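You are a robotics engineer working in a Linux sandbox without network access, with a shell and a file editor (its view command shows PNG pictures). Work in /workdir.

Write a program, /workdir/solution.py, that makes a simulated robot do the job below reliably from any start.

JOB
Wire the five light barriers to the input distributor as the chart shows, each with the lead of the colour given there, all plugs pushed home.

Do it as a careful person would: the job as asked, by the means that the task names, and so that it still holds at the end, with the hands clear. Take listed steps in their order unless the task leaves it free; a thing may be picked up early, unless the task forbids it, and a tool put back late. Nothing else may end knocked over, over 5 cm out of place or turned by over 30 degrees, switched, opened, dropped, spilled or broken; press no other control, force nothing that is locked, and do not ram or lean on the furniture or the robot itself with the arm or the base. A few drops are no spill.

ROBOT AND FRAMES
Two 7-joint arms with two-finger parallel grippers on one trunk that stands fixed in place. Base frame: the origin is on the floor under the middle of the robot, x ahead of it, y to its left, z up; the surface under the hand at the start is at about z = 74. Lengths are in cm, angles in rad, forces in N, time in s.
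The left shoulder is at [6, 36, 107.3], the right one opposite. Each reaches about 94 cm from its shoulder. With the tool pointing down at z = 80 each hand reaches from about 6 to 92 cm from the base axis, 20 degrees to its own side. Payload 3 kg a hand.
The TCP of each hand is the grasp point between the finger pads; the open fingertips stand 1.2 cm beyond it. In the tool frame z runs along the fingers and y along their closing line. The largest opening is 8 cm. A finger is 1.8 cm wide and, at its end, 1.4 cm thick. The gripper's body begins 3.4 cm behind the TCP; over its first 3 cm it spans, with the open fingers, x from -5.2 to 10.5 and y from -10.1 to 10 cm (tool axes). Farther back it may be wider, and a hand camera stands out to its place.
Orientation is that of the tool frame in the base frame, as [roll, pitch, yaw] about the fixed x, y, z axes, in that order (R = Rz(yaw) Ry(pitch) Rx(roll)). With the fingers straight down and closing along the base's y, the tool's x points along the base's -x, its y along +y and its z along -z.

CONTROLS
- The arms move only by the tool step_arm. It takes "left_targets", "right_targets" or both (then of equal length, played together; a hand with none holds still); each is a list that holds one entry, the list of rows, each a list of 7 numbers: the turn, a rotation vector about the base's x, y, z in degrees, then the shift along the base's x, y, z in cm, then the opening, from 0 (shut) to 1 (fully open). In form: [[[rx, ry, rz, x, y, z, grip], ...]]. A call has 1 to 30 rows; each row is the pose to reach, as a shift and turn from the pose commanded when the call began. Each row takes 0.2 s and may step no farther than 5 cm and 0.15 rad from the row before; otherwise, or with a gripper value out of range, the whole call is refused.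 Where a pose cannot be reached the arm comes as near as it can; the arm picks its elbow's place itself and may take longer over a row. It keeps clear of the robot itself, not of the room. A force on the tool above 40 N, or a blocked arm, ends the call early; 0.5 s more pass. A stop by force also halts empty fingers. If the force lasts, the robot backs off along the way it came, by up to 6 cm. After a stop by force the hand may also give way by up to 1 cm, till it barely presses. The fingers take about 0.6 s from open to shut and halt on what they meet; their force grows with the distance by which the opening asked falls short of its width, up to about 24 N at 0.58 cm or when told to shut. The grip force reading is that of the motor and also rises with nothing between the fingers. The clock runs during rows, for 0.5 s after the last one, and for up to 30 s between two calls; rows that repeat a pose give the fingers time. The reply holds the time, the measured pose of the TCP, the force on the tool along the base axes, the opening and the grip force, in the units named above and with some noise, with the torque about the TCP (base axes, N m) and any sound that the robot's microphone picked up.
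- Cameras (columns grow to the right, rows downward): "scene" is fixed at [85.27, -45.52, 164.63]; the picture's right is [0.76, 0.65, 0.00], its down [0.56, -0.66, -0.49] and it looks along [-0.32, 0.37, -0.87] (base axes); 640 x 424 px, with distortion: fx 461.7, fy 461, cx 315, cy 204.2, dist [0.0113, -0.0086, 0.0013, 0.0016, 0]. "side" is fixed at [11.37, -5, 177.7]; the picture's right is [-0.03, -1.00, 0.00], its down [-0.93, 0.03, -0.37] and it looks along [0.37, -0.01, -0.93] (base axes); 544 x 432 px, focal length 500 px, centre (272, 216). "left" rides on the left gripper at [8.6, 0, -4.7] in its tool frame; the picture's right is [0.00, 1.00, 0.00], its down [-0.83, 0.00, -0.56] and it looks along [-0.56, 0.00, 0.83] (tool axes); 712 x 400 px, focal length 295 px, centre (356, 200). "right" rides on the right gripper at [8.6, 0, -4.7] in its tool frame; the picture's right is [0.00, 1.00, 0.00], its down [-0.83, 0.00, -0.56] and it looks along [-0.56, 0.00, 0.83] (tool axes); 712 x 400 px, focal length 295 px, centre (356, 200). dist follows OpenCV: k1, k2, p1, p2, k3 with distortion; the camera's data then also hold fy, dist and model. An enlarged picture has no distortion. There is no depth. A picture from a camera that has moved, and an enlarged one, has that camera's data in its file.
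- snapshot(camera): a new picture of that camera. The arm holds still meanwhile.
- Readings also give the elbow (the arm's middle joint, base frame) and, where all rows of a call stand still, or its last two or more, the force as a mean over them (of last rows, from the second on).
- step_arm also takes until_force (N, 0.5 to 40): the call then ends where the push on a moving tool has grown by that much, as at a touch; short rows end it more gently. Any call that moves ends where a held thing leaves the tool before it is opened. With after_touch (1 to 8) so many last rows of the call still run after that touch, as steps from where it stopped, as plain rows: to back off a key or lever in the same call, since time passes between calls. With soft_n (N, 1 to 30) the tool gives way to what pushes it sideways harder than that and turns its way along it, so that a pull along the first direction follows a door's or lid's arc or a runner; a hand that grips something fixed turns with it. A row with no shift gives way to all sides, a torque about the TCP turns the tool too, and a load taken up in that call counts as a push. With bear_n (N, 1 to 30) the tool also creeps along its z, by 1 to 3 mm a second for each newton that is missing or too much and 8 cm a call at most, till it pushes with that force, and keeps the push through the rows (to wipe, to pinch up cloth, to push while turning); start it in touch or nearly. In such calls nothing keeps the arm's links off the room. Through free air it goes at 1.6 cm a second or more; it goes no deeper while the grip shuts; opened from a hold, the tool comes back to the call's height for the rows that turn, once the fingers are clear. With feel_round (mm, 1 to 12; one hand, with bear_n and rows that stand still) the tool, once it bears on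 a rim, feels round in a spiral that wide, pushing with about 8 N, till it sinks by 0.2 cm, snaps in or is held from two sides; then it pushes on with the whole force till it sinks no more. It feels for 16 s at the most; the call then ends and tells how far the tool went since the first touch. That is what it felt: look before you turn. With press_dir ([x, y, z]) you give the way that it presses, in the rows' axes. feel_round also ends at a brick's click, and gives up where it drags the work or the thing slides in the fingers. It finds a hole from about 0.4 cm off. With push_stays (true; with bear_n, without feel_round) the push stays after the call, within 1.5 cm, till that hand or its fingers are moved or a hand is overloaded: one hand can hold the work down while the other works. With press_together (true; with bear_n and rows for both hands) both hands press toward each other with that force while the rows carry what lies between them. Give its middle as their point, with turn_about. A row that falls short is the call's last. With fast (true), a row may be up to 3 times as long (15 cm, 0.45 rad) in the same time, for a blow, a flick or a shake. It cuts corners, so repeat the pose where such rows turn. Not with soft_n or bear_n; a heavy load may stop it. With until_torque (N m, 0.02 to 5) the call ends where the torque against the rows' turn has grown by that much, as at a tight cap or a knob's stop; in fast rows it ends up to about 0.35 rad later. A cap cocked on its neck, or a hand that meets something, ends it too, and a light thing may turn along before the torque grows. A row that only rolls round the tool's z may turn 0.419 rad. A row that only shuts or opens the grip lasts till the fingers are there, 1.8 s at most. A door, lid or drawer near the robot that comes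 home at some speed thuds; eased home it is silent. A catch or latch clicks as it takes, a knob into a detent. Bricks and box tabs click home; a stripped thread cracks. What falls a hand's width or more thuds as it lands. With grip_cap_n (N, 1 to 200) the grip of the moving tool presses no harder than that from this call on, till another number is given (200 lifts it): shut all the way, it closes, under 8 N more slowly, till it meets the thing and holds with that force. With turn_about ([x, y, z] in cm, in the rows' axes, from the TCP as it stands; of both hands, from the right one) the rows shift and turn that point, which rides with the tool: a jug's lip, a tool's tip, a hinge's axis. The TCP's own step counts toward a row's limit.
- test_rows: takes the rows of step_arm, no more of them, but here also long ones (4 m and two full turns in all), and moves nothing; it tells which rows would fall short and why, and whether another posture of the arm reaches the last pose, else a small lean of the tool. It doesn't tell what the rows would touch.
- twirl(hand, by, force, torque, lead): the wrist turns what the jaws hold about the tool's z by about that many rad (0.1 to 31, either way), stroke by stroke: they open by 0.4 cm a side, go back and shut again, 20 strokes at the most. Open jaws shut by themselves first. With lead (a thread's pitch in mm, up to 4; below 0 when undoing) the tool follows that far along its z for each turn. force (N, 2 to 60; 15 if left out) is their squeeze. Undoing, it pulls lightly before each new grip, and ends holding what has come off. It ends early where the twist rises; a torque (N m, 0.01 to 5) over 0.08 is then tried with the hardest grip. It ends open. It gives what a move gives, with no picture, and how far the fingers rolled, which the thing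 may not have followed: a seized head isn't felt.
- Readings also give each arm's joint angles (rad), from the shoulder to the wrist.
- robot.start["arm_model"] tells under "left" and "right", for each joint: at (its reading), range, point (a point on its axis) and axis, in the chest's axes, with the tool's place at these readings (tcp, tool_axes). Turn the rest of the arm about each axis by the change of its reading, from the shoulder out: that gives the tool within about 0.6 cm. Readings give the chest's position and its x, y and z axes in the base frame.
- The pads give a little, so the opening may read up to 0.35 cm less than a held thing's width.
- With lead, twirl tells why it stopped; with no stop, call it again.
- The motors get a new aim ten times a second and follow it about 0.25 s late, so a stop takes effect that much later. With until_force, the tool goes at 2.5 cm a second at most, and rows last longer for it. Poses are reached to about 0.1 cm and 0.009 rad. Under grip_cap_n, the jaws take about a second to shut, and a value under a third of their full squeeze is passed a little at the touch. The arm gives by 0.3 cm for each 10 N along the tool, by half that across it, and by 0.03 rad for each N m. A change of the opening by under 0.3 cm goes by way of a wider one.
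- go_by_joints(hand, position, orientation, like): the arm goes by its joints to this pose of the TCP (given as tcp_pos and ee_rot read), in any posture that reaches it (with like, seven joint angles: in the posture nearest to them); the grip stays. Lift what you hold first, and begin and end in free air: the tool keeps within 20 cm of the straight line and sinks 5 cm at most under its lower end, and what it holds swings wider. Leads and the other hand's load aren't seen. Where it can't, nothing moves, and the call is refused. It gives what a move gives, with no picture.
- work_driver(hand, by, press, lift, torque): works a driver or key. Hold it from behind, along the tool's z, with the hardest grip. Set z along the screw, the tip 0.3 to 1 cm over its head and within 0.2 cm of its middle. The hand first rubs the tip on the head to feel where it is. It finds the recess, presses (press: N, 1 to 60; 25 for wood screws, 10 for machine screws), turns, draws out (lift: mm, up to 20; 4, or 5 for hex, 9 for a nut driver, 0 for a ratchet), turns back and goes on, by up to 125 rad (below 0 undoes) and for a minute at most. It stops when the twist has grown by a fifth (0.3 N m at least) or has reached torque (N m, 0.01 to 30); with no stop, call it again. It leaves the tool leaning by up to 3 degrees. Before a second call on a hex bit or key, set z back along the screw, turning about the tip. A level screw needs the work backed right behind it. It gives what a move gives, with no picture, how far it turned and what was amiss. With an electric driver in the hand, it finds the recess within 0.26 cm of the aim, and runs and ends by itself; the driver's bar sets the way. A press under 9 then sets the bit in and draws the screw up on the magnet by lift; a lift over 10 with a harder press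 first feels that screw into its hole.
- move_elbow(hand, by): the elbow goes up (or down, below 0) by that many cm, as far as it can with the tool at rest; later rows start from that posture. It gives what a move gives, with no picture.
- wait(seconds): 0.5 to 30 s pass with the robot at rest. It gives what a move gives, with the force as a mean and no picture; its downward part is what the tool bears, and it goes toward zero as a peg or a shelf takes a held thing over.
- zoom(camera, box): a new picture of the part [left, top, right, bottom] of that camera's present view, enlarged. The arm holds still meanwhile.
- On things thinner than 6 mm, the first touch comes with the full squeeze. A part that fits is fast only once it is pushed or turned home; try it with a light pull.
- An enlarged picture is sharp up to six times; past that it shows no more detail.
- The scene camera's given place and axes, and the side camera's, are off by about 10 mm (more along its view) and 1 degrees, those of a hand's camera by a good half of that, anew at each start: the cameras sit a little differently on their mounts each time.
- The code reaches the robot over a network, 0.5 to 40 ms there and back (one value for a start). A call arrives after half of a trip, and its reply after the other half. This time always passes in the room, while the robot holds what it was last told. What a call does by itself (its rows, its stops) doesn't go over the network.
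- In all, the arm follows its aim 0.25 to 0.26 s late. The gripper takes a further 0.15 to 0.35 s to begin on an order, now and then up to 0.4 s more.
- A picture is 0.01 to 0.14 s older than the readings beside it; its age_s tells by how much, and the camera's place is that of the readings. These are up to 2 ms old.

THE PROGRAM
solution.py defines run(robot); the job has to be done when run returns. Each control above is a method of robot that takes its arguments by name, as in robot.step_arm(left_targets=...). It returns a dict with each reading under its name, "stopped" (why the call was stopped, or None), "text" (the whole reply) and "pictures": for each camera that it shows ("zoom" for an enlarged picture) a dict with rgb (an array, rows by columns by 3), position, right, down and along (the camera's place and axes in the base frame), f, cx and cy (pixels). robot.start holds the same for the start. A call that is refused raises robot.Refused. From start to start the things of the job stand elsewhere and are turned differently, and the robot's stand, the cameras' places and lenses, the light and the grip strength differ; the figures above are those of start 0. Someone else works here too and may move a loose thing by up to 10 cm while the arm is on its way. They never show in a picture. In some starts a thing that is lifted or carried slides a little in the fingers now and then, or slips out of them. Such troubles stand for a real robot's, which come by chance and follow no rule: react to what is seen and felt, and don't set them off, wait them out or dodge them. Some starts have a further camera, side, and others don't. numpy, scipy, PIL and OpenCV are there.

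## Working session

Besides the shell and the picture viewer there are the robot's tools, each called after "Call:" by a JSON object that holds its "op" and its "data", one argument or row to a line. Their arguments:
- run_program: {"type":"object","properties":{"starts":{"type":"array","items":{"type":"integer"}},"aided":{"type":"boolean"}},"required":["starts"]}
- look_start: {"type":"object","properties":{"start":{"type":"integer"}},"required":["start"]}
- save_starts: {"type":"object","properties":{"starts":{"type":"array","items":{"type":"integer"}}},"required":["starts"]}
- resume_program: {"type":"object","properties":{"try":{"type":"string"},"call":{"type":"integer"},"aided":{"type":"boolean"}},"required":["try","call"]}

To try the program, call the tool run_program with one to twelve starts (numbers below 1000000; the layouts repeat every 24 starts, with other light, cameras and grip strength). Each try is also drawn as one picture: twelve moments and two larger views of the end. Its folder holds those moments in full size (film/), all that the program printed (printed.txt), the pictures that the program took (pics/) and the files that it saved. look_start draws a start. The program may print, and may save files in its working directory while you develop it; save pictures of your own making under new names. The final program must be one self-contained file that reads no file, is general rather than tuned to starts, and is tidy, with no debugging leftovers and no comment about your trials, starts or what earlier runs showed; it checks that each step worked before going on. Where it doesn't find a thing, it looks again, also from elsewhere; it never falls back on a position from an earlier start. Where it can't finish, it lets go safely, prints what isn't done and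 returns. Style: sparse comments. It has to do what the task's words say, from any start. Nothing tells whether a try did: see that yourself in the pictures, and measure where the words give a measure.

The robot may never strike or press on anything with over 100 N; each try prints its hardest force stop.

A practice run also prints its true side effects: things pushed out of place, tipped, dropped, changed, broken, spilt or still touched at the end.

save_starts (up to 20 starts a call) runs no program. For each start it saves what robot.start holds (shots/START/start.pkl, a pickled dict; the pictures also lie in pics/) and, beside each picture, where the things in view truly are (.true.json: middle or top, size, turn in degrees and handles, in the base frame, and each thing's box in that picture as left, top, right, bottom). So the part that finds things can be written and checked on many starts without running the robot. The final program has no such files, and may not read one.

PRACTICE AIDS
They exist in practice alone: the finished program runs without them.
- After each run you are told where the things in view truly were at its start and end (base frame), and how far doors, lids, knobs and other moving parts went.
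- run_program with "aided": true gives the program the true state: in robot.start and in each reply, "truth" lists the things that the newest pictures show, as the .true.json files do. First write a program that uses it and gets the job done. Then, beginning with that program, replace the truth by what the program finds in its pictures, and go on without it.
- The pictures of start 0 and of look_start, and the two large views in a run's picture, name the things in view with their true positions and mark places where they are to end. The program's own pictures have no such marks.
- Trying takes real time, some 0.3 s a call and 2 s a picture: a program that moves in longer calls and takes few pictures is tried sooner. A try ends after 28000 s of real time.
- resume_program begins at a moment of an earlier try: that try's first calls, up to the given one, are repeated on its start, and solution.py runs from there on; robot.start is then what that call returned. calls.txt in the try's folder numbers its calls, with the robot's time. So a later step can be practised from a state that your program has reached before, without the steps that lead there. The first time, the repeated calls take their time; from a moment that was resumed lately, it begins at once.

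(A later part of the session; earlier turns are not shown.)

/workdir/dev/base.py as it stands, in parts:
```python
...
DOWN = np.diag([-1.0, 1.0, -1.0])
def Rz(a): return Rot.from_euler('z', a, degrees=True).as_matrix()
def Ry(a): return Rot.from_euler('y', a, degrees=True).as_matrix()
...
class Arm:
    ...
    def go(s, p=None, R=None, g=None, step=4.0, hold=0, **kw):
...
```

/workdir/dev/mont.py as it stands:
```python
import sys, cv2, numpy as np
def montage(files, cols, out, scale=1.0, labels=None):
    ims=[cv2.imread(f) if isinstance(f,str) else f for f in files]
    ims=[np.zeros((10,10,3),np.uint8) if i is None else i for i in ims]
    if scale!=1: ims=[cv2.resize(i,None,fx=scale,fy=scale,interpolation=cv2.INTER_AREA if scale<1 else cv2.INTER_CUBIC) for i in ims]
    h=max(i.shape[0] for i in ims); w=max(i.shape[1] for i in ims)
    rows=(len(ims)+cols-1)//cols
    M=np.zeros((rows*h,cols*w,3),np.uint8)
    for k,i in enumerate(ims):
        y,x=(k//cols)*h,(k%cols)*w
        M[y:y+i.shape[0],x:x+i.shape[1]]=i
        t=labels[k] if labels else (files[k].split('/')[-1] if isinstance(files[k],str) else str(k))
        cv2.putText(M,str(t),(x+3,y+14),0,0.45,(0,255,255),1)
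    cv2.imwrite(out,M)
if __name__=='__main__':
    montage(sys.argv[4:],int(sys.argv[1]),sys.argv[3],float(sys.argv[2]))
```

View /workdir/view/a.png

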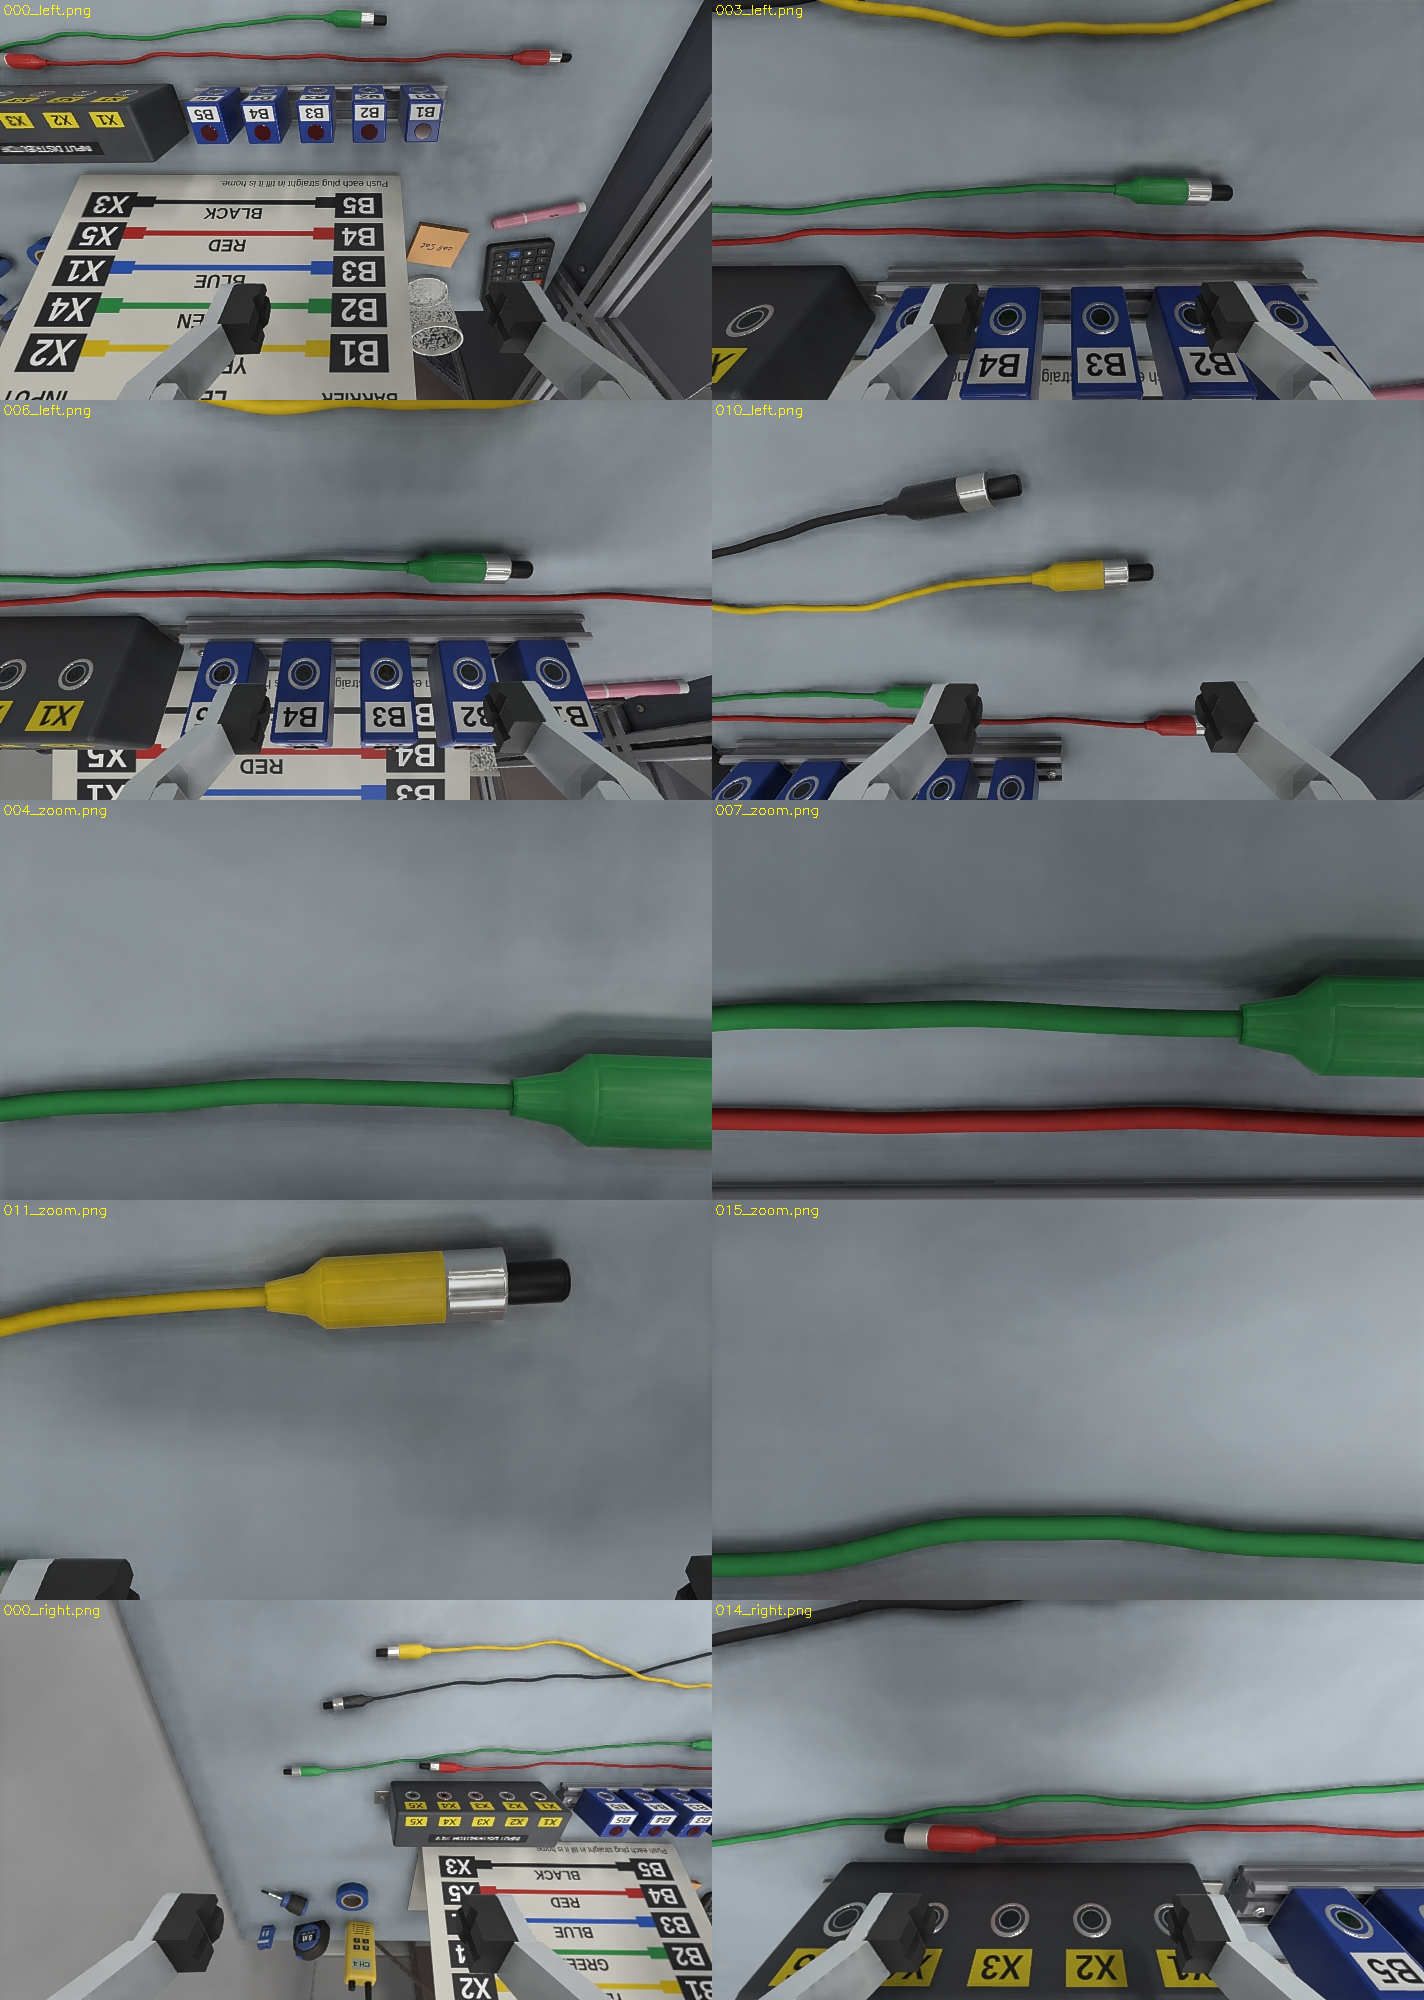

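```bash
cd /workdir; cat dev/base.py > solution.py; cat >> solution.py <<'E'

def proj(pic, P):
    d = np.array(P) - pic['position']
    z = d @ pic['along']
    return np.array([pic['cx'] + pic['f'] * (d @ pic['right']) / z, pic['cy'] + pic['f'] * (d @ pic['down']) / z])
def zoom_at(robot, cam, P, w):
    pic = robot.snapshot(camera=cam)['pictures'][cam]
    u, v = proj(pic, P)
    h = w * 400 / 712
    return robot.zoom(camera=cam, box=[int(u - w/2), int(v - h/2), int(u + w/2), int(v + h/2)])
def run(robot):
    L, Rr = Arm(robot,'left'), Arm(robot,'right')
    print([t['name'] for t in robot.start['truth']] if isinstance(robot.start['truth'],list) else robot.start['truth'])
    r = L.go([55, 8, 92], DOWN)
    r = L.go([60, 10, 83], Ry(-40)@DOWN, g=1)
    print(r['text'])
    zoom_at(robot,'left',[67,10,78],120)
    r = L.go([60, 6, 88], Ry(-20)@DOWN, g=1)
    zoom_at(robot,'left',[67,6,78],360)
    r = L.go([60, 20, 100], DOWN, g=1)
    r = Rr.go([58, -16, 90], DOWN, g=1)
    r = Rr.go([60, -16, 83], Ry(-40)@DOWN, g=1)
    zoom_at(robot,'right',[66,-16,78],120)
    r = Rr.go([60, -12, 88], Ry(-20)@DOWN, g=1)
    zoom_at(robot,'right',[66,-12,78],360)
    r = Rr.go([56, -36, 92], Rz(70)@Ry(-20)@DOWN, g=1)
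    r = Rr.go([63, -32, 82], Rz(80)@Ry(-30)@DOWN, g=1)
    zoom_at(robot,'right',[63,-25,75],200)
    r = robot.snapshot(camera='scene')
E
```

```text
(no output)
```

Call:
{"op": "run_program", "data": {
  "starts": [0],
  "aided": true
}}

```text
start 0: the program ran to its end; ended at 17 s after 20 calls; force stops 0; side effects: none; picture: runs/004_start0/film.png
truly, at the start (base frame, cm): yellow lead middle [49.6, -2.3, 74.4]; yellow plug middle [49.5, 24.9, 74.7], turned 3.0 degrees; yellow plug middle [48.2, -29.6, 74.7], turned -178.0 degrees; green lead middle [60.8, -14.4, 74.3]; green plug middle [59.2, 13.2, 74.7], turned -3.0 degrees; green plug middle [63.3, -41.9, 74.7], turned -178.0 degrees; blue lead middle [40.1, -14.9, 74.3]; blue plug middle [39.7, 12.7, 74.7], turned 0.0 degrees; blue plug middle [40.2, -42.6, 74.7], turned -180.0 degrees; red lead middle [62.6, 4.7, 74.3]; red plug middle [62.8, 32.4, 74.7], turned 179.0 degrees; red plug middle [62.5, -22.9, 74.7], turned -3.0 degrees; black lead middle [50.2, -8.4, 74.3]; black plug middle [45.5, 18.7, 74.7], turned 9.0 degrees; black plug middle [53.8, -35.8, 74.7], turned -171.0 degrees; wiring chart middle [86.1, -2.7, 87.3], turned -91.0 degrees
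truly, at the end (base frame, cm): yellow lead middle [49.6, -2.3, 74.4]; yellow plug middle [49.5, 24.9, 74.7], turned 3.0 degrees; yellow plug middle [48.2, -29.6, 74.7], turned -178.0 degrees; green lead middle [60.8, -14.4, 74.3]; green plug middle [59.2, 13.2, 74.7], turned -3.0 degrees; green plug middle [63.3, -41.9, 74.7], turned -178.0 degrees; blue lead middle [40.1, -14.9, 74.3]; blue plug middle [39.7, 12.7, 74.7], turned 0.0 degrees; blue plug middle [40.2, -42.6, 74.7], turned -180.0 degrees; red lead middle [62.6, 4.7, 74.3]; red plug middle [62.8, 32.4, 74.7], turned 179.0 degrees; red plug middle [62.5, -22.9, 74.7], turned -3.0 degrees; black lead middle [50.2, -8.4, 74.3]; black plug middle [45.5, 18.7, 74.7], turned 9.0 degrees; black plug middle [53.8, -35.8, 74.7], turned -171.0 degrees; insulating tape middle [90.5, -35.0, 74.9], turned -90.0 degrees
['yellow lead', 'yellow plug', 'yellow plug', 'green lead', 'green plug', 'green plug', 'blue lead', 'blue plug', 'blue plug', 'red lead', 'red plug', 'red plug', 'black lead', 'black plug', 'black plug', 'wiring chart']
clock: 3.5
left_tcp_pos: [59.98, 9.94, 83.05]
left_ee_rot: [-3.14, 0.693, 3.14]
left_ft_force: [0.1, 0.3, 0.2]
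left_torque: [0.03, 0.02, 0.04]
left_grip_width: 8.01
left_grip_force: 0.1
left_joint angles: [1.388, 0.883, -1.049, 2.25, -0.84, -0.37, 1.66]
left_elbow: [18.04, 10.44, 124.12]
right_tcp_pos: [51.79, -34.99, 106.13]
right_ee_rot: [3.142, 0.0, -3.141]
right_ft_force: [-0.5, -0.2, 0.6]
right_torque: [0.0, 0.01, -0.01]
right_grip_width: 8.03
right_grip_force: 0.0
right_joint angles: [0.003, -0.255, 0.017, 2.379, 0.005, 1.019, 0.019]
right_elbow: [6.07, -35.76, 140.16]
left joints allow a turn about the tool's z of: [5.76, -2.618]
chest position: [-0.01, -0.02, 107.3]
chest axes: [[1.0, -0.0001, 0.0001], [0.0001, 1.0, 0.0], [-0.0001, 0.0, 1.0]]
```

```bash
cd /workdir; d=$(ls -d runs/* | tail -1); python3 dev/mont.py 2 1 view/a.png $(ls $d/pics/*.png | grep -v 000_ | head -10)
```

```text
(no output)
```

View /workdir/view/a.png

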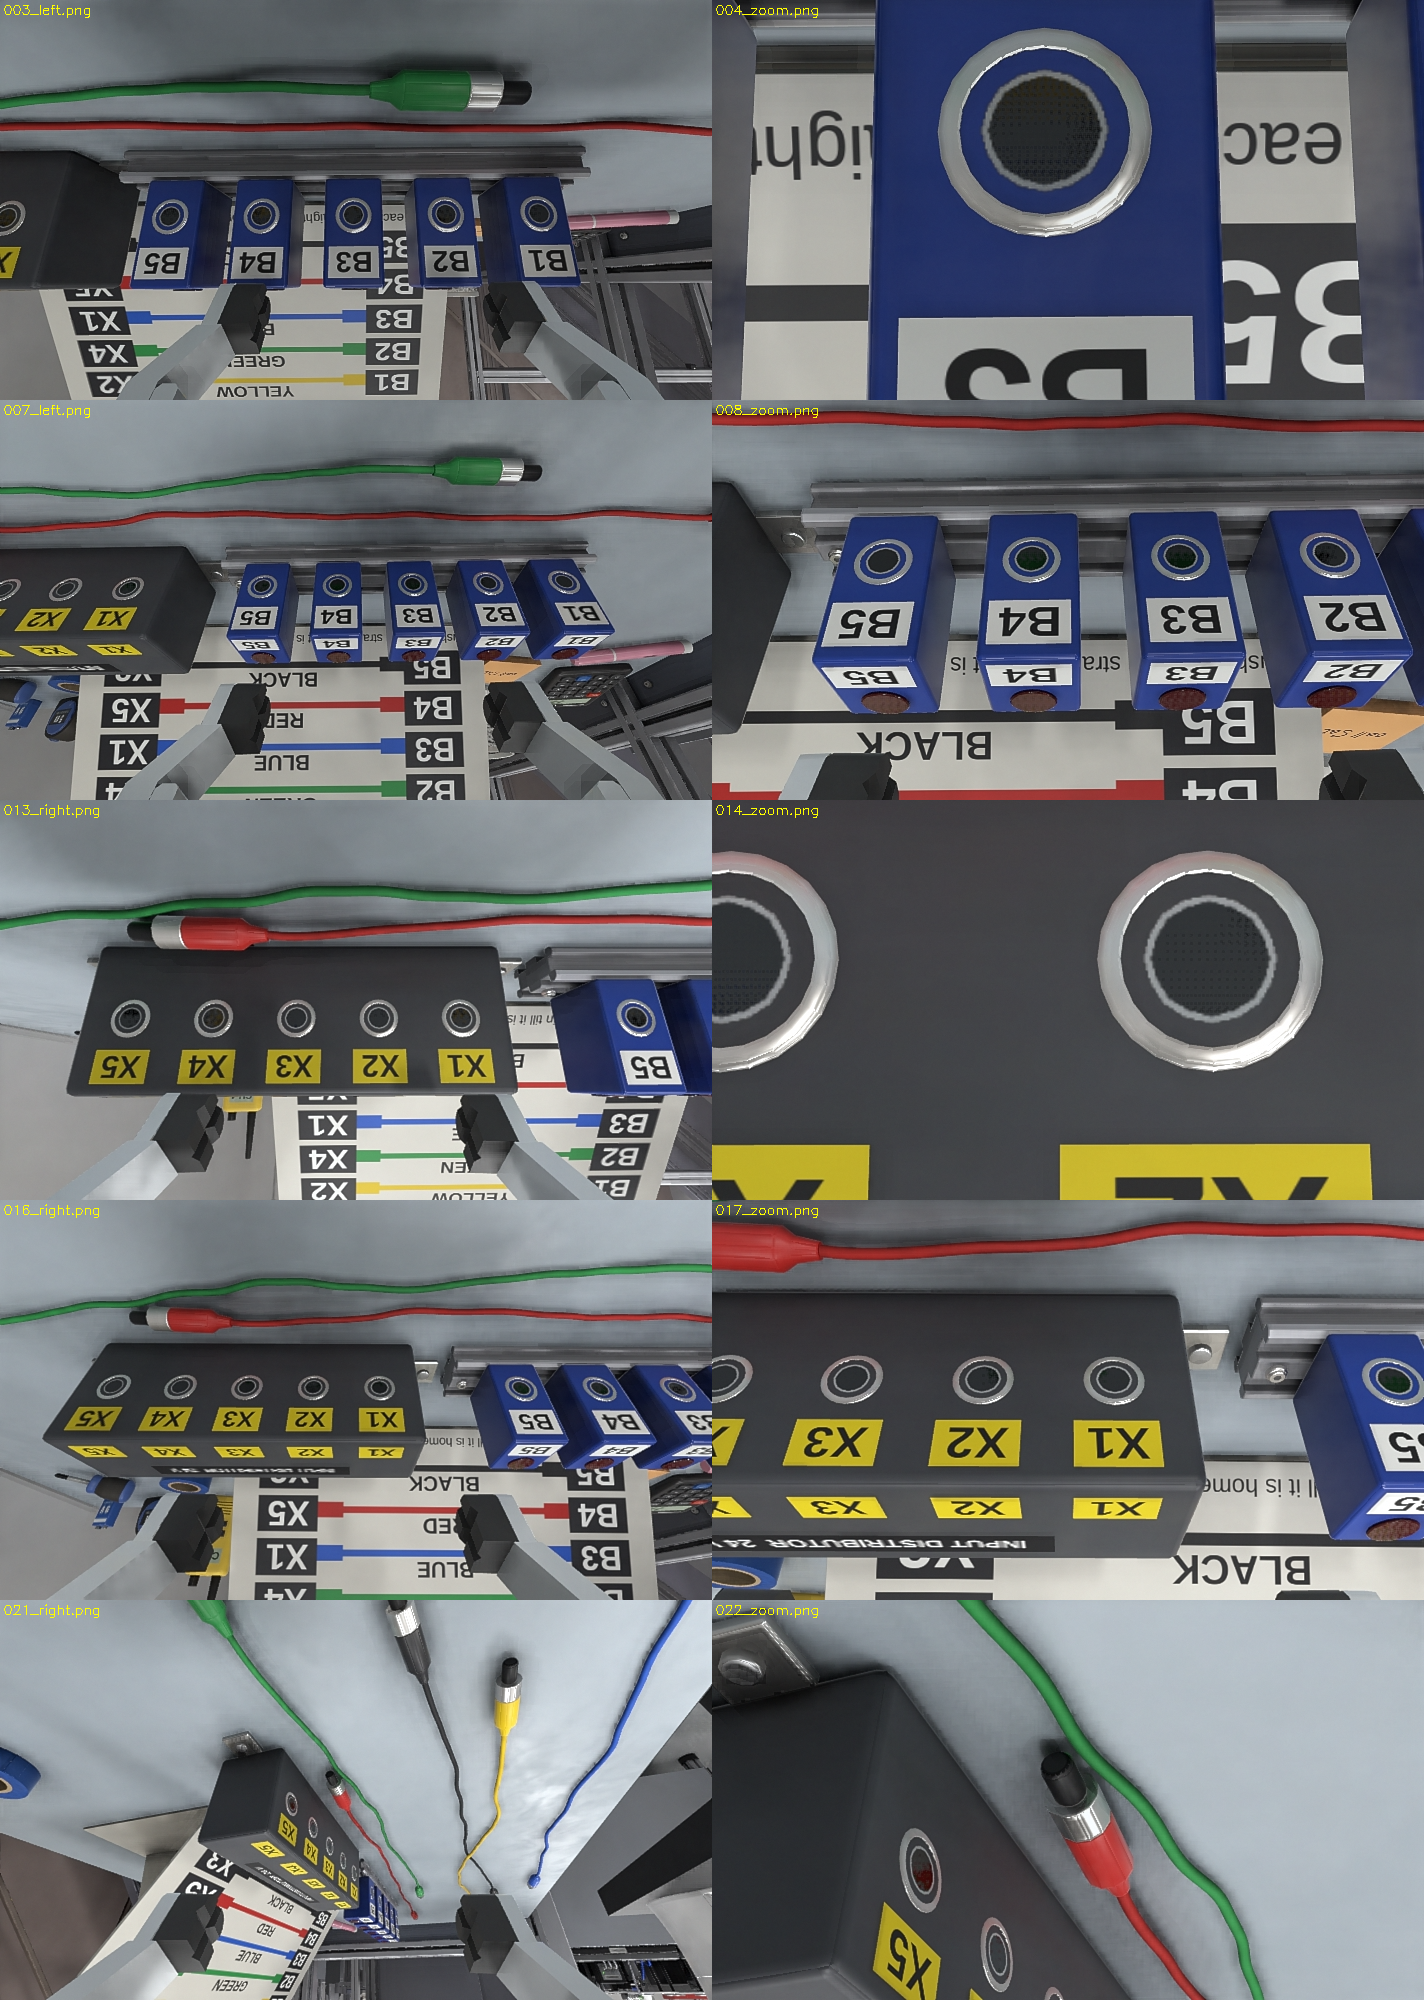

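```bash
cd /workdir; cat > dev/u.py <<'E'
import json, cv2, numpy as np, sys, glob, os
sys.path.insert(0,'/workdir/dev'); sys.path.insert(0,'/workdir')
from mont import montage
np.set_printoptions(precision=2,suppress=True,linewidth=170)
def load(f):
    f=f.replace('.png','').replace('.json','')
    d=json.load(open(f+'.json'))
    for k in ('position','right','down','along'): d[k]=np.array(d[k],float)
    d['rgb']=cv2.imread(f+'.png')[...,::-1].copy()
    return d
def ray(p,u,v):
    d=p['along']+p['right']*(u-p['cx'])/p['f']+p['down']*(v-p['cy'])/p['f']
    return d/np.linalg.norm(d)
def tri(obs):
    A=np.zeros((3,3));b=np.zeros(3)
    for p,u,v in obs:
        d=ray(p,u,v);M=np.eye(3)-np.outer(d,d);A+=M;b+=M@p['position']
    return np.linalg.solve(A,b)
def onz(p,u,v,z):
    d=ray(p,u,v);return p['position']+d*(z-p['position'][2])/d[2]
def onx(p,u,v,x):
    d=ray(p,u,v);return p['position']+d*(x-p['position'][0])/d[0]
def lastrun(): return sorted(glob.glob('/workdir/runs/*'),key=lambda s:int(os.path.basename(s).split('_')[0]))[-1]
E
python3 - <<'E'
import sys; sys.path.insert(0,'dev')
from u import *
D='runs/004_start0/pics/'
a,b=load(D+'013_right'),load(D+'016_right')
for p,q in zip([(130,218),(213,218),(296,218),(378,218),(461,218),(636,218),(68,293),(517,293),(104,147),(499,148)],[(113,187),(180,187),(246,187),(313,188),(379,188),(520,188),(44,238),(425,240),(108,144),(411,146)]): print(tri([(a,*p),(b,*q)]))
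print('label',[onx(a,*p,66) for p in [(268,250),(320,250),(266,283),(321,283)]])
a,b=load(D+'003_left'),load(D+'007_left')
for p,q in zip([(170,215),(261,215),(353,215),(444,214),(535,214),(324,287),(383,287),(326,180),(380,180),(121,172),(590,168)],[(263,185),(337,184),(412,184),(487,183),(563,182),(392,233),(444,233),(388,162),(434,162),(223,160),(596,155)]): print(tri([(a,*p),(b,*q)]))
z=load('runs/003_start0/pics/011_zoom')
P=[onz(z,*p,74.75) for p in [(267,97),(310,93),(327,92),(445,87),(507,84),(570,80),(445,51),(446,124),(540,60),(540,103),(200,91),(200,111)]]
print(np.array(P)); print([round(np.linalg.norm(p-P[5]),2) for p in P[:6]])
im=cv2.imread('runs/003_start0/pics/000_right.png')[270:400,120:260]
im2=cv2.imread('runs/003_start0/pics/000_left.png')[270:400,200:340]
im3=cv2.imread('shots/7/pics/000_scene.png')[0:130,180:320]
montage([im,im2,im3],3,'view/a.png',4)
E
```

```text
[ 65.13 -27.46  77.72]
[ 65.09 -23.2   77.76]
[ 65.03 -18.99  77.8 ]
[ 65.18 -14.81  77.78]
[ 65.13 -10.6   77.82]
[65.09 -1.69 77.88]
[ 65.19 -29.68  81.34]
[65.3  -8.19 81.46]
[ 65.29 -29.84  73.67]
[65.23 -8.09 73.9 ]
label [array([ 66.  , -20.54,  79.27]), array([ 66.  , -17.82,  79.29]), array([ 66.  , -20.51,  80.93]), array([ 66.  , -17.73,  80.95])]
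[65.17  0.09 77.65]
[65.07  4.88 77.67]
[65.03  9.67 77.7 ]
[64.92 14.37 77.71]
[64.78 18.99 77.77]
[65.17  8.21 81.23]
[65.1  11.12 81.25]
[65.    8.24 75.8 ]
[64.83 11.2  75.93]
[65.48 -3.28 75.12]
[65.08 22.54 75.15]
[[49.28 22.38 74.75]
 [49.2  23.2  74.75]
 [49.18 23.52 74.75]
 [49.08 25.72 74.75]
 [49.03 26.86 74.75]
 [48.95 28.02 74.75]
 [48.34 25.67 74.75]
 [49.9  25.79 74.75]
 [48.53 27.41 74.75]
 [49.44 27.53 74.75]
 [49.14 21.14 74.75]
 [49.58 21.09 74.75]]
[np.float64(5.64), np.float64(4.83), np.float64(4.51), np.float64(2.31), np.float64(1.16), np.float64(0.0)]
```

View /workdir/view/a.png

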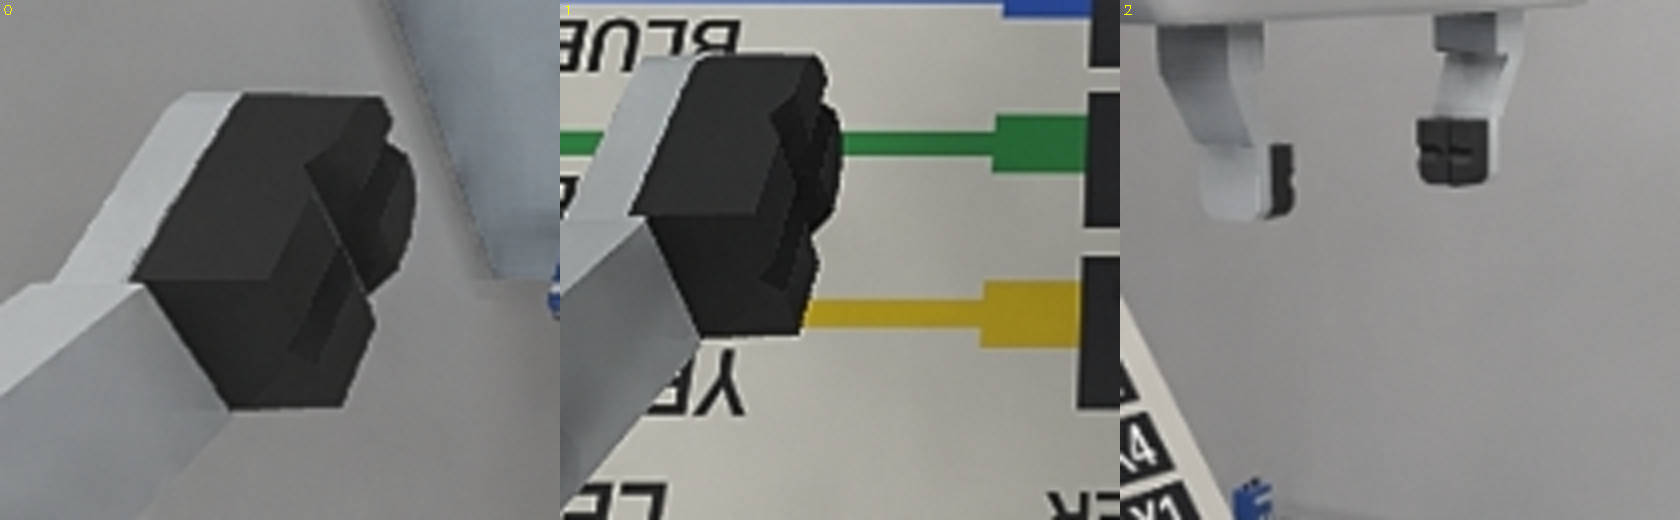

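```bash
cd /workdir; cat > dev/base.py <<'E'
import math
import numpy as np
import cv2
from scipy.spatial.transform import Rotation as Rot

DOWN = np.diag([-1.0, 1.0, -1.0])
def Rz(a): return Rot.from_euler('z', a, degrees=True).as_matrix()
def Ry(a): return Rot.from_euler('y', a, degrees=True).as_matrix()
def Rx(a): return Rot.from_euler('x', a, degrees=True).as_matrix()

class Bot:
    def __init__(s, robot):
        s.robot = robot; s.last = robot.start
        s.g = {'left': 1.0, 'right': 1.0}
    def p(s, h): return np.array(s.last[h + '_tcp_pos'], float)
    def R(s, h): return Rot.from_euler('xyz', s.last[h + '_ee_rot']).as_matrix()
    def go(s, goals, step=4.0, hold=1, **kw):
        n = 1; D = {}
        for h, (p, R, g) in goals.items():
            d = np.zeros(3) if p is None else np.array(p, float) - s.p(h)
            rv = np.zeros(3) if R is None else Rot.from_matrix(R @ s.R(h).T).as_rotvec()
            if g is not None: s.g[h] = g
            D[h] = (rv, d)
            n = max(n, math.ceil(np.linalg.norm(d) / step), math.ceil(np.linalg.norm(rv) / 0.13))
        args = {}
        for h, (rv, d) in D.items():
            rows = [[float(v) for v in (*np.degrees(rv * k / n), *(d * k / n), s.g[h])] for k in range(1, n + 1)]
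            args[h + '_targets'] = [rows + [rows[-1]] * hold]
        s.last = s.robot.step_arm(**args, **kw)
        return s.last
    def mv(s, h, p=None, R=None, g=None, **kw):
        return s.go({h: (p, R, g)}, **kw)
    def snap(s, cam):
        return s.robot.snapshot(camera=cam)['pictures'][cam]
    def brief(s, h, tag=''):
        r = s.last
        print(tag, r['clock'], r[h + '_tcp_pos'], r[h + '_ee_rot'], 'F', r[h + '_ft_force'], 'T', r[h + '_torque'], 'w', r[h + '_grip_width'], r[h + '_grip_force'], r['stopped'],
              [l for l in r['text'].split('\n') if not l.startswith(('left', 'right', 'chest', 'clock'))])
E
cat dev/base.py > solution.py; cat >> solution.py <<'E'

def run(robot):
    b = Bot(robot)
    T = robot.start['truth']
    x0 = max(t['centre'][0] for t in T if 'plug' in t['name']) + 4
    b.go({'left': ([47, 15, 104], DOWN, 1), 'right': ([47, -23, 104], DOWN, 1)})
    b.snap('left'); b.snap('right')
    b.go({'left': ([55, 12, 100], Ry(-25) @ DOWN, 1), 'right': ([55, -20, 100], Ry(-25) @ DOWN, 1)})
    b.snap('left'); b.snap('right')
E
```

```text
(no output)
```

Call:
{"op": "run_program", "data": {
  "starts": [1,5,6,9,12,17],
  "aided": true
}}

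```text
start 1: the program ran to its end; ended at 3 s after 6 calls; force stops 0; side effects: none; picture: runs/005_start1/film.png
truly, at the start (base frame, cm): yellow lead middle [67.9, -13.0, 74.4]; yellow plug middle [62.3, 14.0, 74.7], turned 6.0 degrees; yellow plug middle [73.4, -40.1, 74.7], turned -169.0 degrees; green lead middle [72.7, 2.6, 74.3]; green plug middle [73.0, 30.3, 74.7], turned -1.0 degrees; green plug middle [72.1, -25.0, 74.7], turned 179.0 degrees; blue lead middle [54.0, -10.4, 74.3]; blue plug middle [53.8, 17.2, 74.7], turned 0.0 degrees; blue plug middle [53.8, -38.1, 74.7], turned -180.0 degrees; red lead middle [67.9, -14.9, 74.3]; red plug middle [68.8, 12.3, 74.7], turned 7.0 degrees; red plug middle [66.7, -42.2, 74.7], turned 179.0 degrees; black lead middle [59.5, -4.1, 74.3]; black plug middle [57.8, 23.5, 74.7], turned 3.0 degrees; black plug middle [60.9, -31.7, 74.7], turned -177.0 degrees
truly, at the end (base frame, cm): yellow lead middle [67.9, -13.0, 74.4]; yellow plug middle [62.3, 14.0, 74.7], turned 6.0 degrees; yellow plug middle [73.4, -40.1, 74.7], turned -169.0 degrees; green lead middle [72.7, 2.6, 74.3]; green plug middle [73.0, 30.3, 74.7], turned -1.0 degrees; green plug middle [72.1, -25.0, 74.7], turned 179.0 degrees; blue lead middle [54.0, -10.4, 74.3]; blue plug middle [53.8, 17.2, 74.7], turned 0.0 degrees; blue plug middle [53.8, -38.1, 74.7], turned -180.0 degrees; red lead middle [67.9, -14.9, 74.3]; red plug middle [68.8, 12.3, 74.7], turned 7.0 degrees; red plug middle [66.7, -42.2, 74.7], turned 179.0 degrees; black lead middle [59.5, -4.1, 74.3]; black plug middle [57.8, 23.5, 74.7], turned 3.0 degrees; black plug middle [60.9, -31.7, 74.7], turned -177.0 degrees

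start 5: the program ran to its end; ended at 3 s after 6 calls; force stops 0; side effects: none; picture: runs/005_start5/film.png
truly, at the start (base frame, cm): yellow lead middle [64.4, -9.8, 74.3]; yellow plug middle [65.4, 17.8, 74.7], turned -9.0 degrees; yellow plug middle [65.1, -37.4, 74.7], turned 179.0 degrees; green lead middle [67.6, 4.9, 74.3]; green plug middle [69.5, 32.4, 74.7], turned -8.0 degrees; green plug middle [66.2, -22.5, 74.7], turned -175.0 degrees; blue lead middle [49.9, -3.7, 74.3]; blue plug middle [50.6, 23.9, 74.7], turned -2.0 degrees; blue plug middle [48.8, -31.3, 74.7], turned 178.0 degrees; red lead middle [69.4, -1.6, 74.4]; red plug middle [63.2, 25.0, 74.7], turned 5.0 degrees; red plug middle [69.6, -27.6, 74.7], turned 152.0 degrees; black lead middle [58.1, 8.1, 74.3]; black plug middle [60.8, 35.6, 74.7], turned -6.0 degrees; black plug middle [55.1, -19.4, 74.7], turned 174.0 degrees
truly, at the end (base frame, cm): yellow lead middle [64.4, -9.8, 74.3]; yellow plug middle [65.4, 17.8, 74.7], turned -9.0 degrees; yellow plug middle [65.1, -37.4, 74.7], turned 179.0 degrees; green lead middle [67.6, 4.9, 74.3]; green plug middle [69.5, 32.4, 74.7], turned -8.0 degrees; green plug middle [66.2, -22.5, 74.7], turned -175.0 degrees; blue lead middle [49.9, -3.7, 74.3]; blue plug middle [50.6, 23.9, 74.7], turned -2.0 degrees; blue plug middle [48.8, -31.3, 74.7], turned 178.0 degrees; red lead middle [69.4, -1.6, 74.4]; red plug middle [63.2, 25.0, 74.7], turned 5.0 degrees; red plug middle [69.6, -27.6, 74.7], turned 152.0 degrees; black lead middle [58.1, 8.1, 74.3]; black plug middle [60.8, 35.6, 74.7], turned -6.0 degrees; black plug middle [55.1, -19.4, 74.7], turned 174.0 degrees

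start 6: the program ran to its end; ended at 3 s after 6 calls; force stops 0; side effects: none; picture: runs/005_start6/film.png
truly, at the start (base frame, cm): yellow lead middle [56.2, 5.2, 74.3]; yellow plug middle [51.5, 32.4, 74.7], turned 9.0 degrees; yellow plug middle [60.4, -22.1, 74.7], turned -176.0 degrees; green lead middle [56.5, -15.6, 74.4]; green plug middle [58.5, 11.6, 74.7], turned 0.0 degrees; green plug middle [56.1, -43.0, 74.7], turned 177.0 degrees; blue lead middle [41.7, 4.8, 74.4]; blue plug middle [44.8, 32.2, 74.7], turned -7.0 degrees; blue plug middle [38.3, -22.6, 74.7], turned 173.0 degrees; red lead middle [50.6, -3.6, 74.3]; red plug middle [50.3, 24.0, 74.7], turned 0.0 degrees; red plug middle [50.6, -31.3, 74.7], turned -180.0 degrees; black lead middle [41.5, -1.4, 74.3]; black plug middle [38.2, 26.1, 74.7], turned 7.0 degrees; black plug middle [44.5, -28.9, 74.7], turned -173.0 degrees; wiring chart middle [84.5, -6.6, 87.3], turned -90.0 degrees
truly, at the end (base frame, cm): yellow lead middle [56.2, 5.2, 74.3]; yellow plug middle [51.5, 32.4, 74.7], turned 9.0 degrees; yellow plug middle [60.4, -22.1, 74.7], turned -176.0 degrees; green lead middle [56.5, -15.6, 74.4]; green plug middle [58.5, 11.6, 74.7], turned 0.0 degrees; green plug middle [56.1, -43.0, 74.7], turned 177.0 degrees; blue lead middle [41.7, 4.8, 74.4]; blue plug middle [44.8, 32.2, 74.7], turned -7.0 degrees; blue plug middle [38.3, -22.6, 74.7], turned 173.0 degrees; red lead middle [50.6, -3.6, 74.3]; red plug middle [50.3, 24.0, 74.7], turned 0.0 degrees; red plug middle [50.6, -31.3, 74.7], turned -180.0 degrees; black lead middle [41.5, -1.4, 74.3]; black plug middle [38.2, 26.1, 74.7], turned 7.0 degrees; black plug middle [44.5, -28.9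, 74.7], turned -173.0 degrees; wiring chart middle [84.5, -6.6, 87.3], turned -90.0 degrees

start 9: the program ran to its end; ended at 3 s after 6 calls; force stops 0; side effects: none; picture: runs/005_start9/film.png
truly, at the start (base frame, cm): yellow lead middle [54.5, -19.0, 74.3]; yellow plug middle [53.8, 8.6, 74.7], turned 175.0 degrees; yellow plug middle [54.9, -46.7, 74.7], turned -4.0 degrees; green lead middle [65.0, -20.9, 74.3]; green plug middle [64.0, 6.7, 74.7], turned 2.0 degrees; green plug middle [65.7, -48.6, 74.7], turned -178.0 degrees; blue lead middle [48.1, -10.4, 74.3]; blue plug middle [43.9, 16.9, 74.7], turned 12.0 degrees; blue plug middle [48.7, -38.0, 74.7], turned 173.0 degrees; red lead middle [54.9, -22.4, 74.4]; red plug middle [60.0, 4.6, 74.7], turned -12.0 degrees; red plug middle [47.9, -49.1, 74.7], turned 167.0 degrees; black lead middle [52.0, -10.7, 74.5]; black plug middle [56.8, 16.2, 74.7], turned -9.0 degrees; black plug middle [46.9, -37.6, 74.7], turned 176.0 degrees
truly, at the end (base frame, cm): yellow lead middle [54.5, -19.0, 74.3]; yellow plug middle [53.8, 8.6, 74.7], turned 175.0 degrees; yellow plug middle [54.9, -46.7, 74.7], turned -4.0 degrees; green lead middle [65.0, -20.9, 74.3]; green plug middle [64.0, 6.7, 74.7], turned 2.0 degrees; green plug middle [65.7, -48.6, 74.7], turned -178.0 degrees; blue lead middle [48.1, -10.4, 74.3]; blue plug middle [43.9, 16.9, 74.7], turned 12.0 degrees; blue plug middle [48.7, -38.0, 74.7], turned 173.0 degrees; red lead middle [54.9, -22.4, 74.4]; red plug middle [60.0, 4.6, 74.7], turned -12.0 degrees; red plug middle [47.9, -49.1, 74.7], turned 167.0 degrees; black lead middle [52.0, -10.7, 74.5]; black plug middle [56.8, 16.2, 74.7], turned -9.0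 degrees; black plug middle [46.9, -37.6, 74.7], turned 176.0 degrees; wiring chart middle [92.0, -13.7, 87.3], turned -89.0 degrees

start 12: the program ran to its end; ended at 3 s after 6 calls; force stops 0; side effects: none; picture: runs/005_start12/film.png
truly, at the start (base frame, cm): yellow lead middle [63.3, 1.4, 74.3]; yellow plug middle [62.7, 29.0, 74.7], turned 1.0 degrees; yellow plug middle [63.5, -26.2, 74.7], turned -179.0 degrees; green lead middle [74.0, -15.8, 74.3]; green plug middle [73.2, 11.7, 74.7], turned 1.0 degrees; green plug middle [74.2, -43.3, 74.7], turned -179.0 degrees; blue lead middle [54.8, 1.4, 74.3]; blue plug middle [54.3, 29.0, 74.7], turned 1.0 degrees; blue plug middle [55.0, -26.3, 74.7], turned -179.0 degrees; red lead middle [73.5, -14.7, 74.4]; red plug middle [68.3, 12.5, 74.7], turned 7.0 degrees; red plug middle [78.8, -41.8, 74.7], turned -172.0 degrees; black lead middle [61.4, -11.3, 74.3]; black plug middle [58.7, 16.2, 74.7], turned 5.0 degrees; black plug middle [63.8, -38.8, 74.7], turned -175.0 degrees
truly, at the end (base frame, cm): yellow lead middle [63.3, 1.4, 74.3]; yellow plug middle [62.7, 29.0, 74.7], turned 1.0 degrees; yellow plug middle [63.5, -26.2, 74.7], turned -179.0 degrees; green lead middle [74.0, -15.8, 74.3]; green plug middle [73.2, 11.7, 74.7], turned 1.0 degrees; green plug middle [74.2, -43.3, 74.7], turned -179.0 degrees; blue lead middle [54.8, 1.4, 74.3]; blue plug middle [54.3, 29.0, 74.7], turned 1.0 degrees; blue plug middle [55.0, -26.3, 74.7], turned -179.0 degrees; red lead middle [73.5, -14.7, 74.4]; red plug middle [68.3, 12.5, 74.7], turned 7.0 degrees; red plug middle [78.8, -41.8, 74.7], turned -172.0 degrees; black lead middle [61.4, -11.3, 74.3]; black plug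 middle [58.7, 16.2, 74.7], turned 5.0 degrees; black plug middle [63.8, -38.8, 74.7], turned -175.0 degrees

start 17: the program ran to its end; ended at 3 s after 6 calls; force stops 0; side effects: none; picture: runs/005_start17/film.png
truly, at the start (base frame, cm): yellow lead middle [59.6, 5.6, 74.4]; yellow plug middle [62.3, 33.1, 74.7], turned -6.0 degrees; yellow plug middle [57.0, -21.8, 74.7], turned -178.0 degrees; green lead middle [64.9, 5.1, 74.5]; green plug middle [67.6, 31.9, 74.7], turned 0.0 degrees; green plug middle [52.5, -18.8, 74.7], turned 142.0 degrees; blue lead middle [51.0, 11.0, 74.3]; blue plug middle [52.2, 38.6, 74.7], turned -3.0 degrees; blue plug middle [49.5, -16.6, 74.7], turned 177.0 degrees; red lead middle [65.9, -5.8, 74.3]; red plug middle [62.9, 21.6, 74.7], turned 6.0 degrees; red plug middle [68.6, -33.4, 74.7], turned -177.0 degrees; black lead middle [59.5, -8.0, 74.4]; black plug middle [56.3, 19.4, 74.7], turned 0.0 degrees; black plug middle [60.8, -35.6, 74.7], turned 180.0 degrees
truly, at the end (base frame, cm): yellow lead middle [59.6, 5.6, 74.4]; yellow plug middle [62.3, 33.1, 74.7], turned -6.0 degrees; yellow plug middle [57.0, -21.8, 74.7], turned -178.0 degrees; green lead middle [64.9, 5.1, 74.5]; green plug middle [67.6, 31.9, 74.7], turned 0.0 degrees; green plug middle [52.5, -18.8, 74.7], turned 142.0 degrees; blue lead middle [51.0, 11.0, 74.3]; blue plug middle [52.2, 38.6, 74.7], turned -3.0 degrees; blue plug middle [49.5, -16.6, 74.7], turned 177.0 degrees; red lead middle [65.9, -5.8, 74.3]; red plug middle [62.9, 21.6, 74.7], turned 6.0 degrees; red plug middle [68.6, -33.4, 74.7], turned -177.0 degrees; black lead middle [59.5, -8.0, 74.4]; black plug middle [56.3, 19.4, 74.7], turned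 0.0 degrees; black plug middle [60.8, -35.6, 74.7], turned 180.0 degrees
```

```bash
cd /workdir; ls runs; python3 dev/mont.py 4 0.7 view/a.png $(ls runs/00[5-9]*/pics/*.png runs/01*/pics/*.png | grep -v 000_ )
```

```text
003_start0
004_start0
005_start1
005_start12
005_start17
005_start5
005_start6
005_start9ls: cannot access 'runs/01*/pics/*.png': No such file or directory
```

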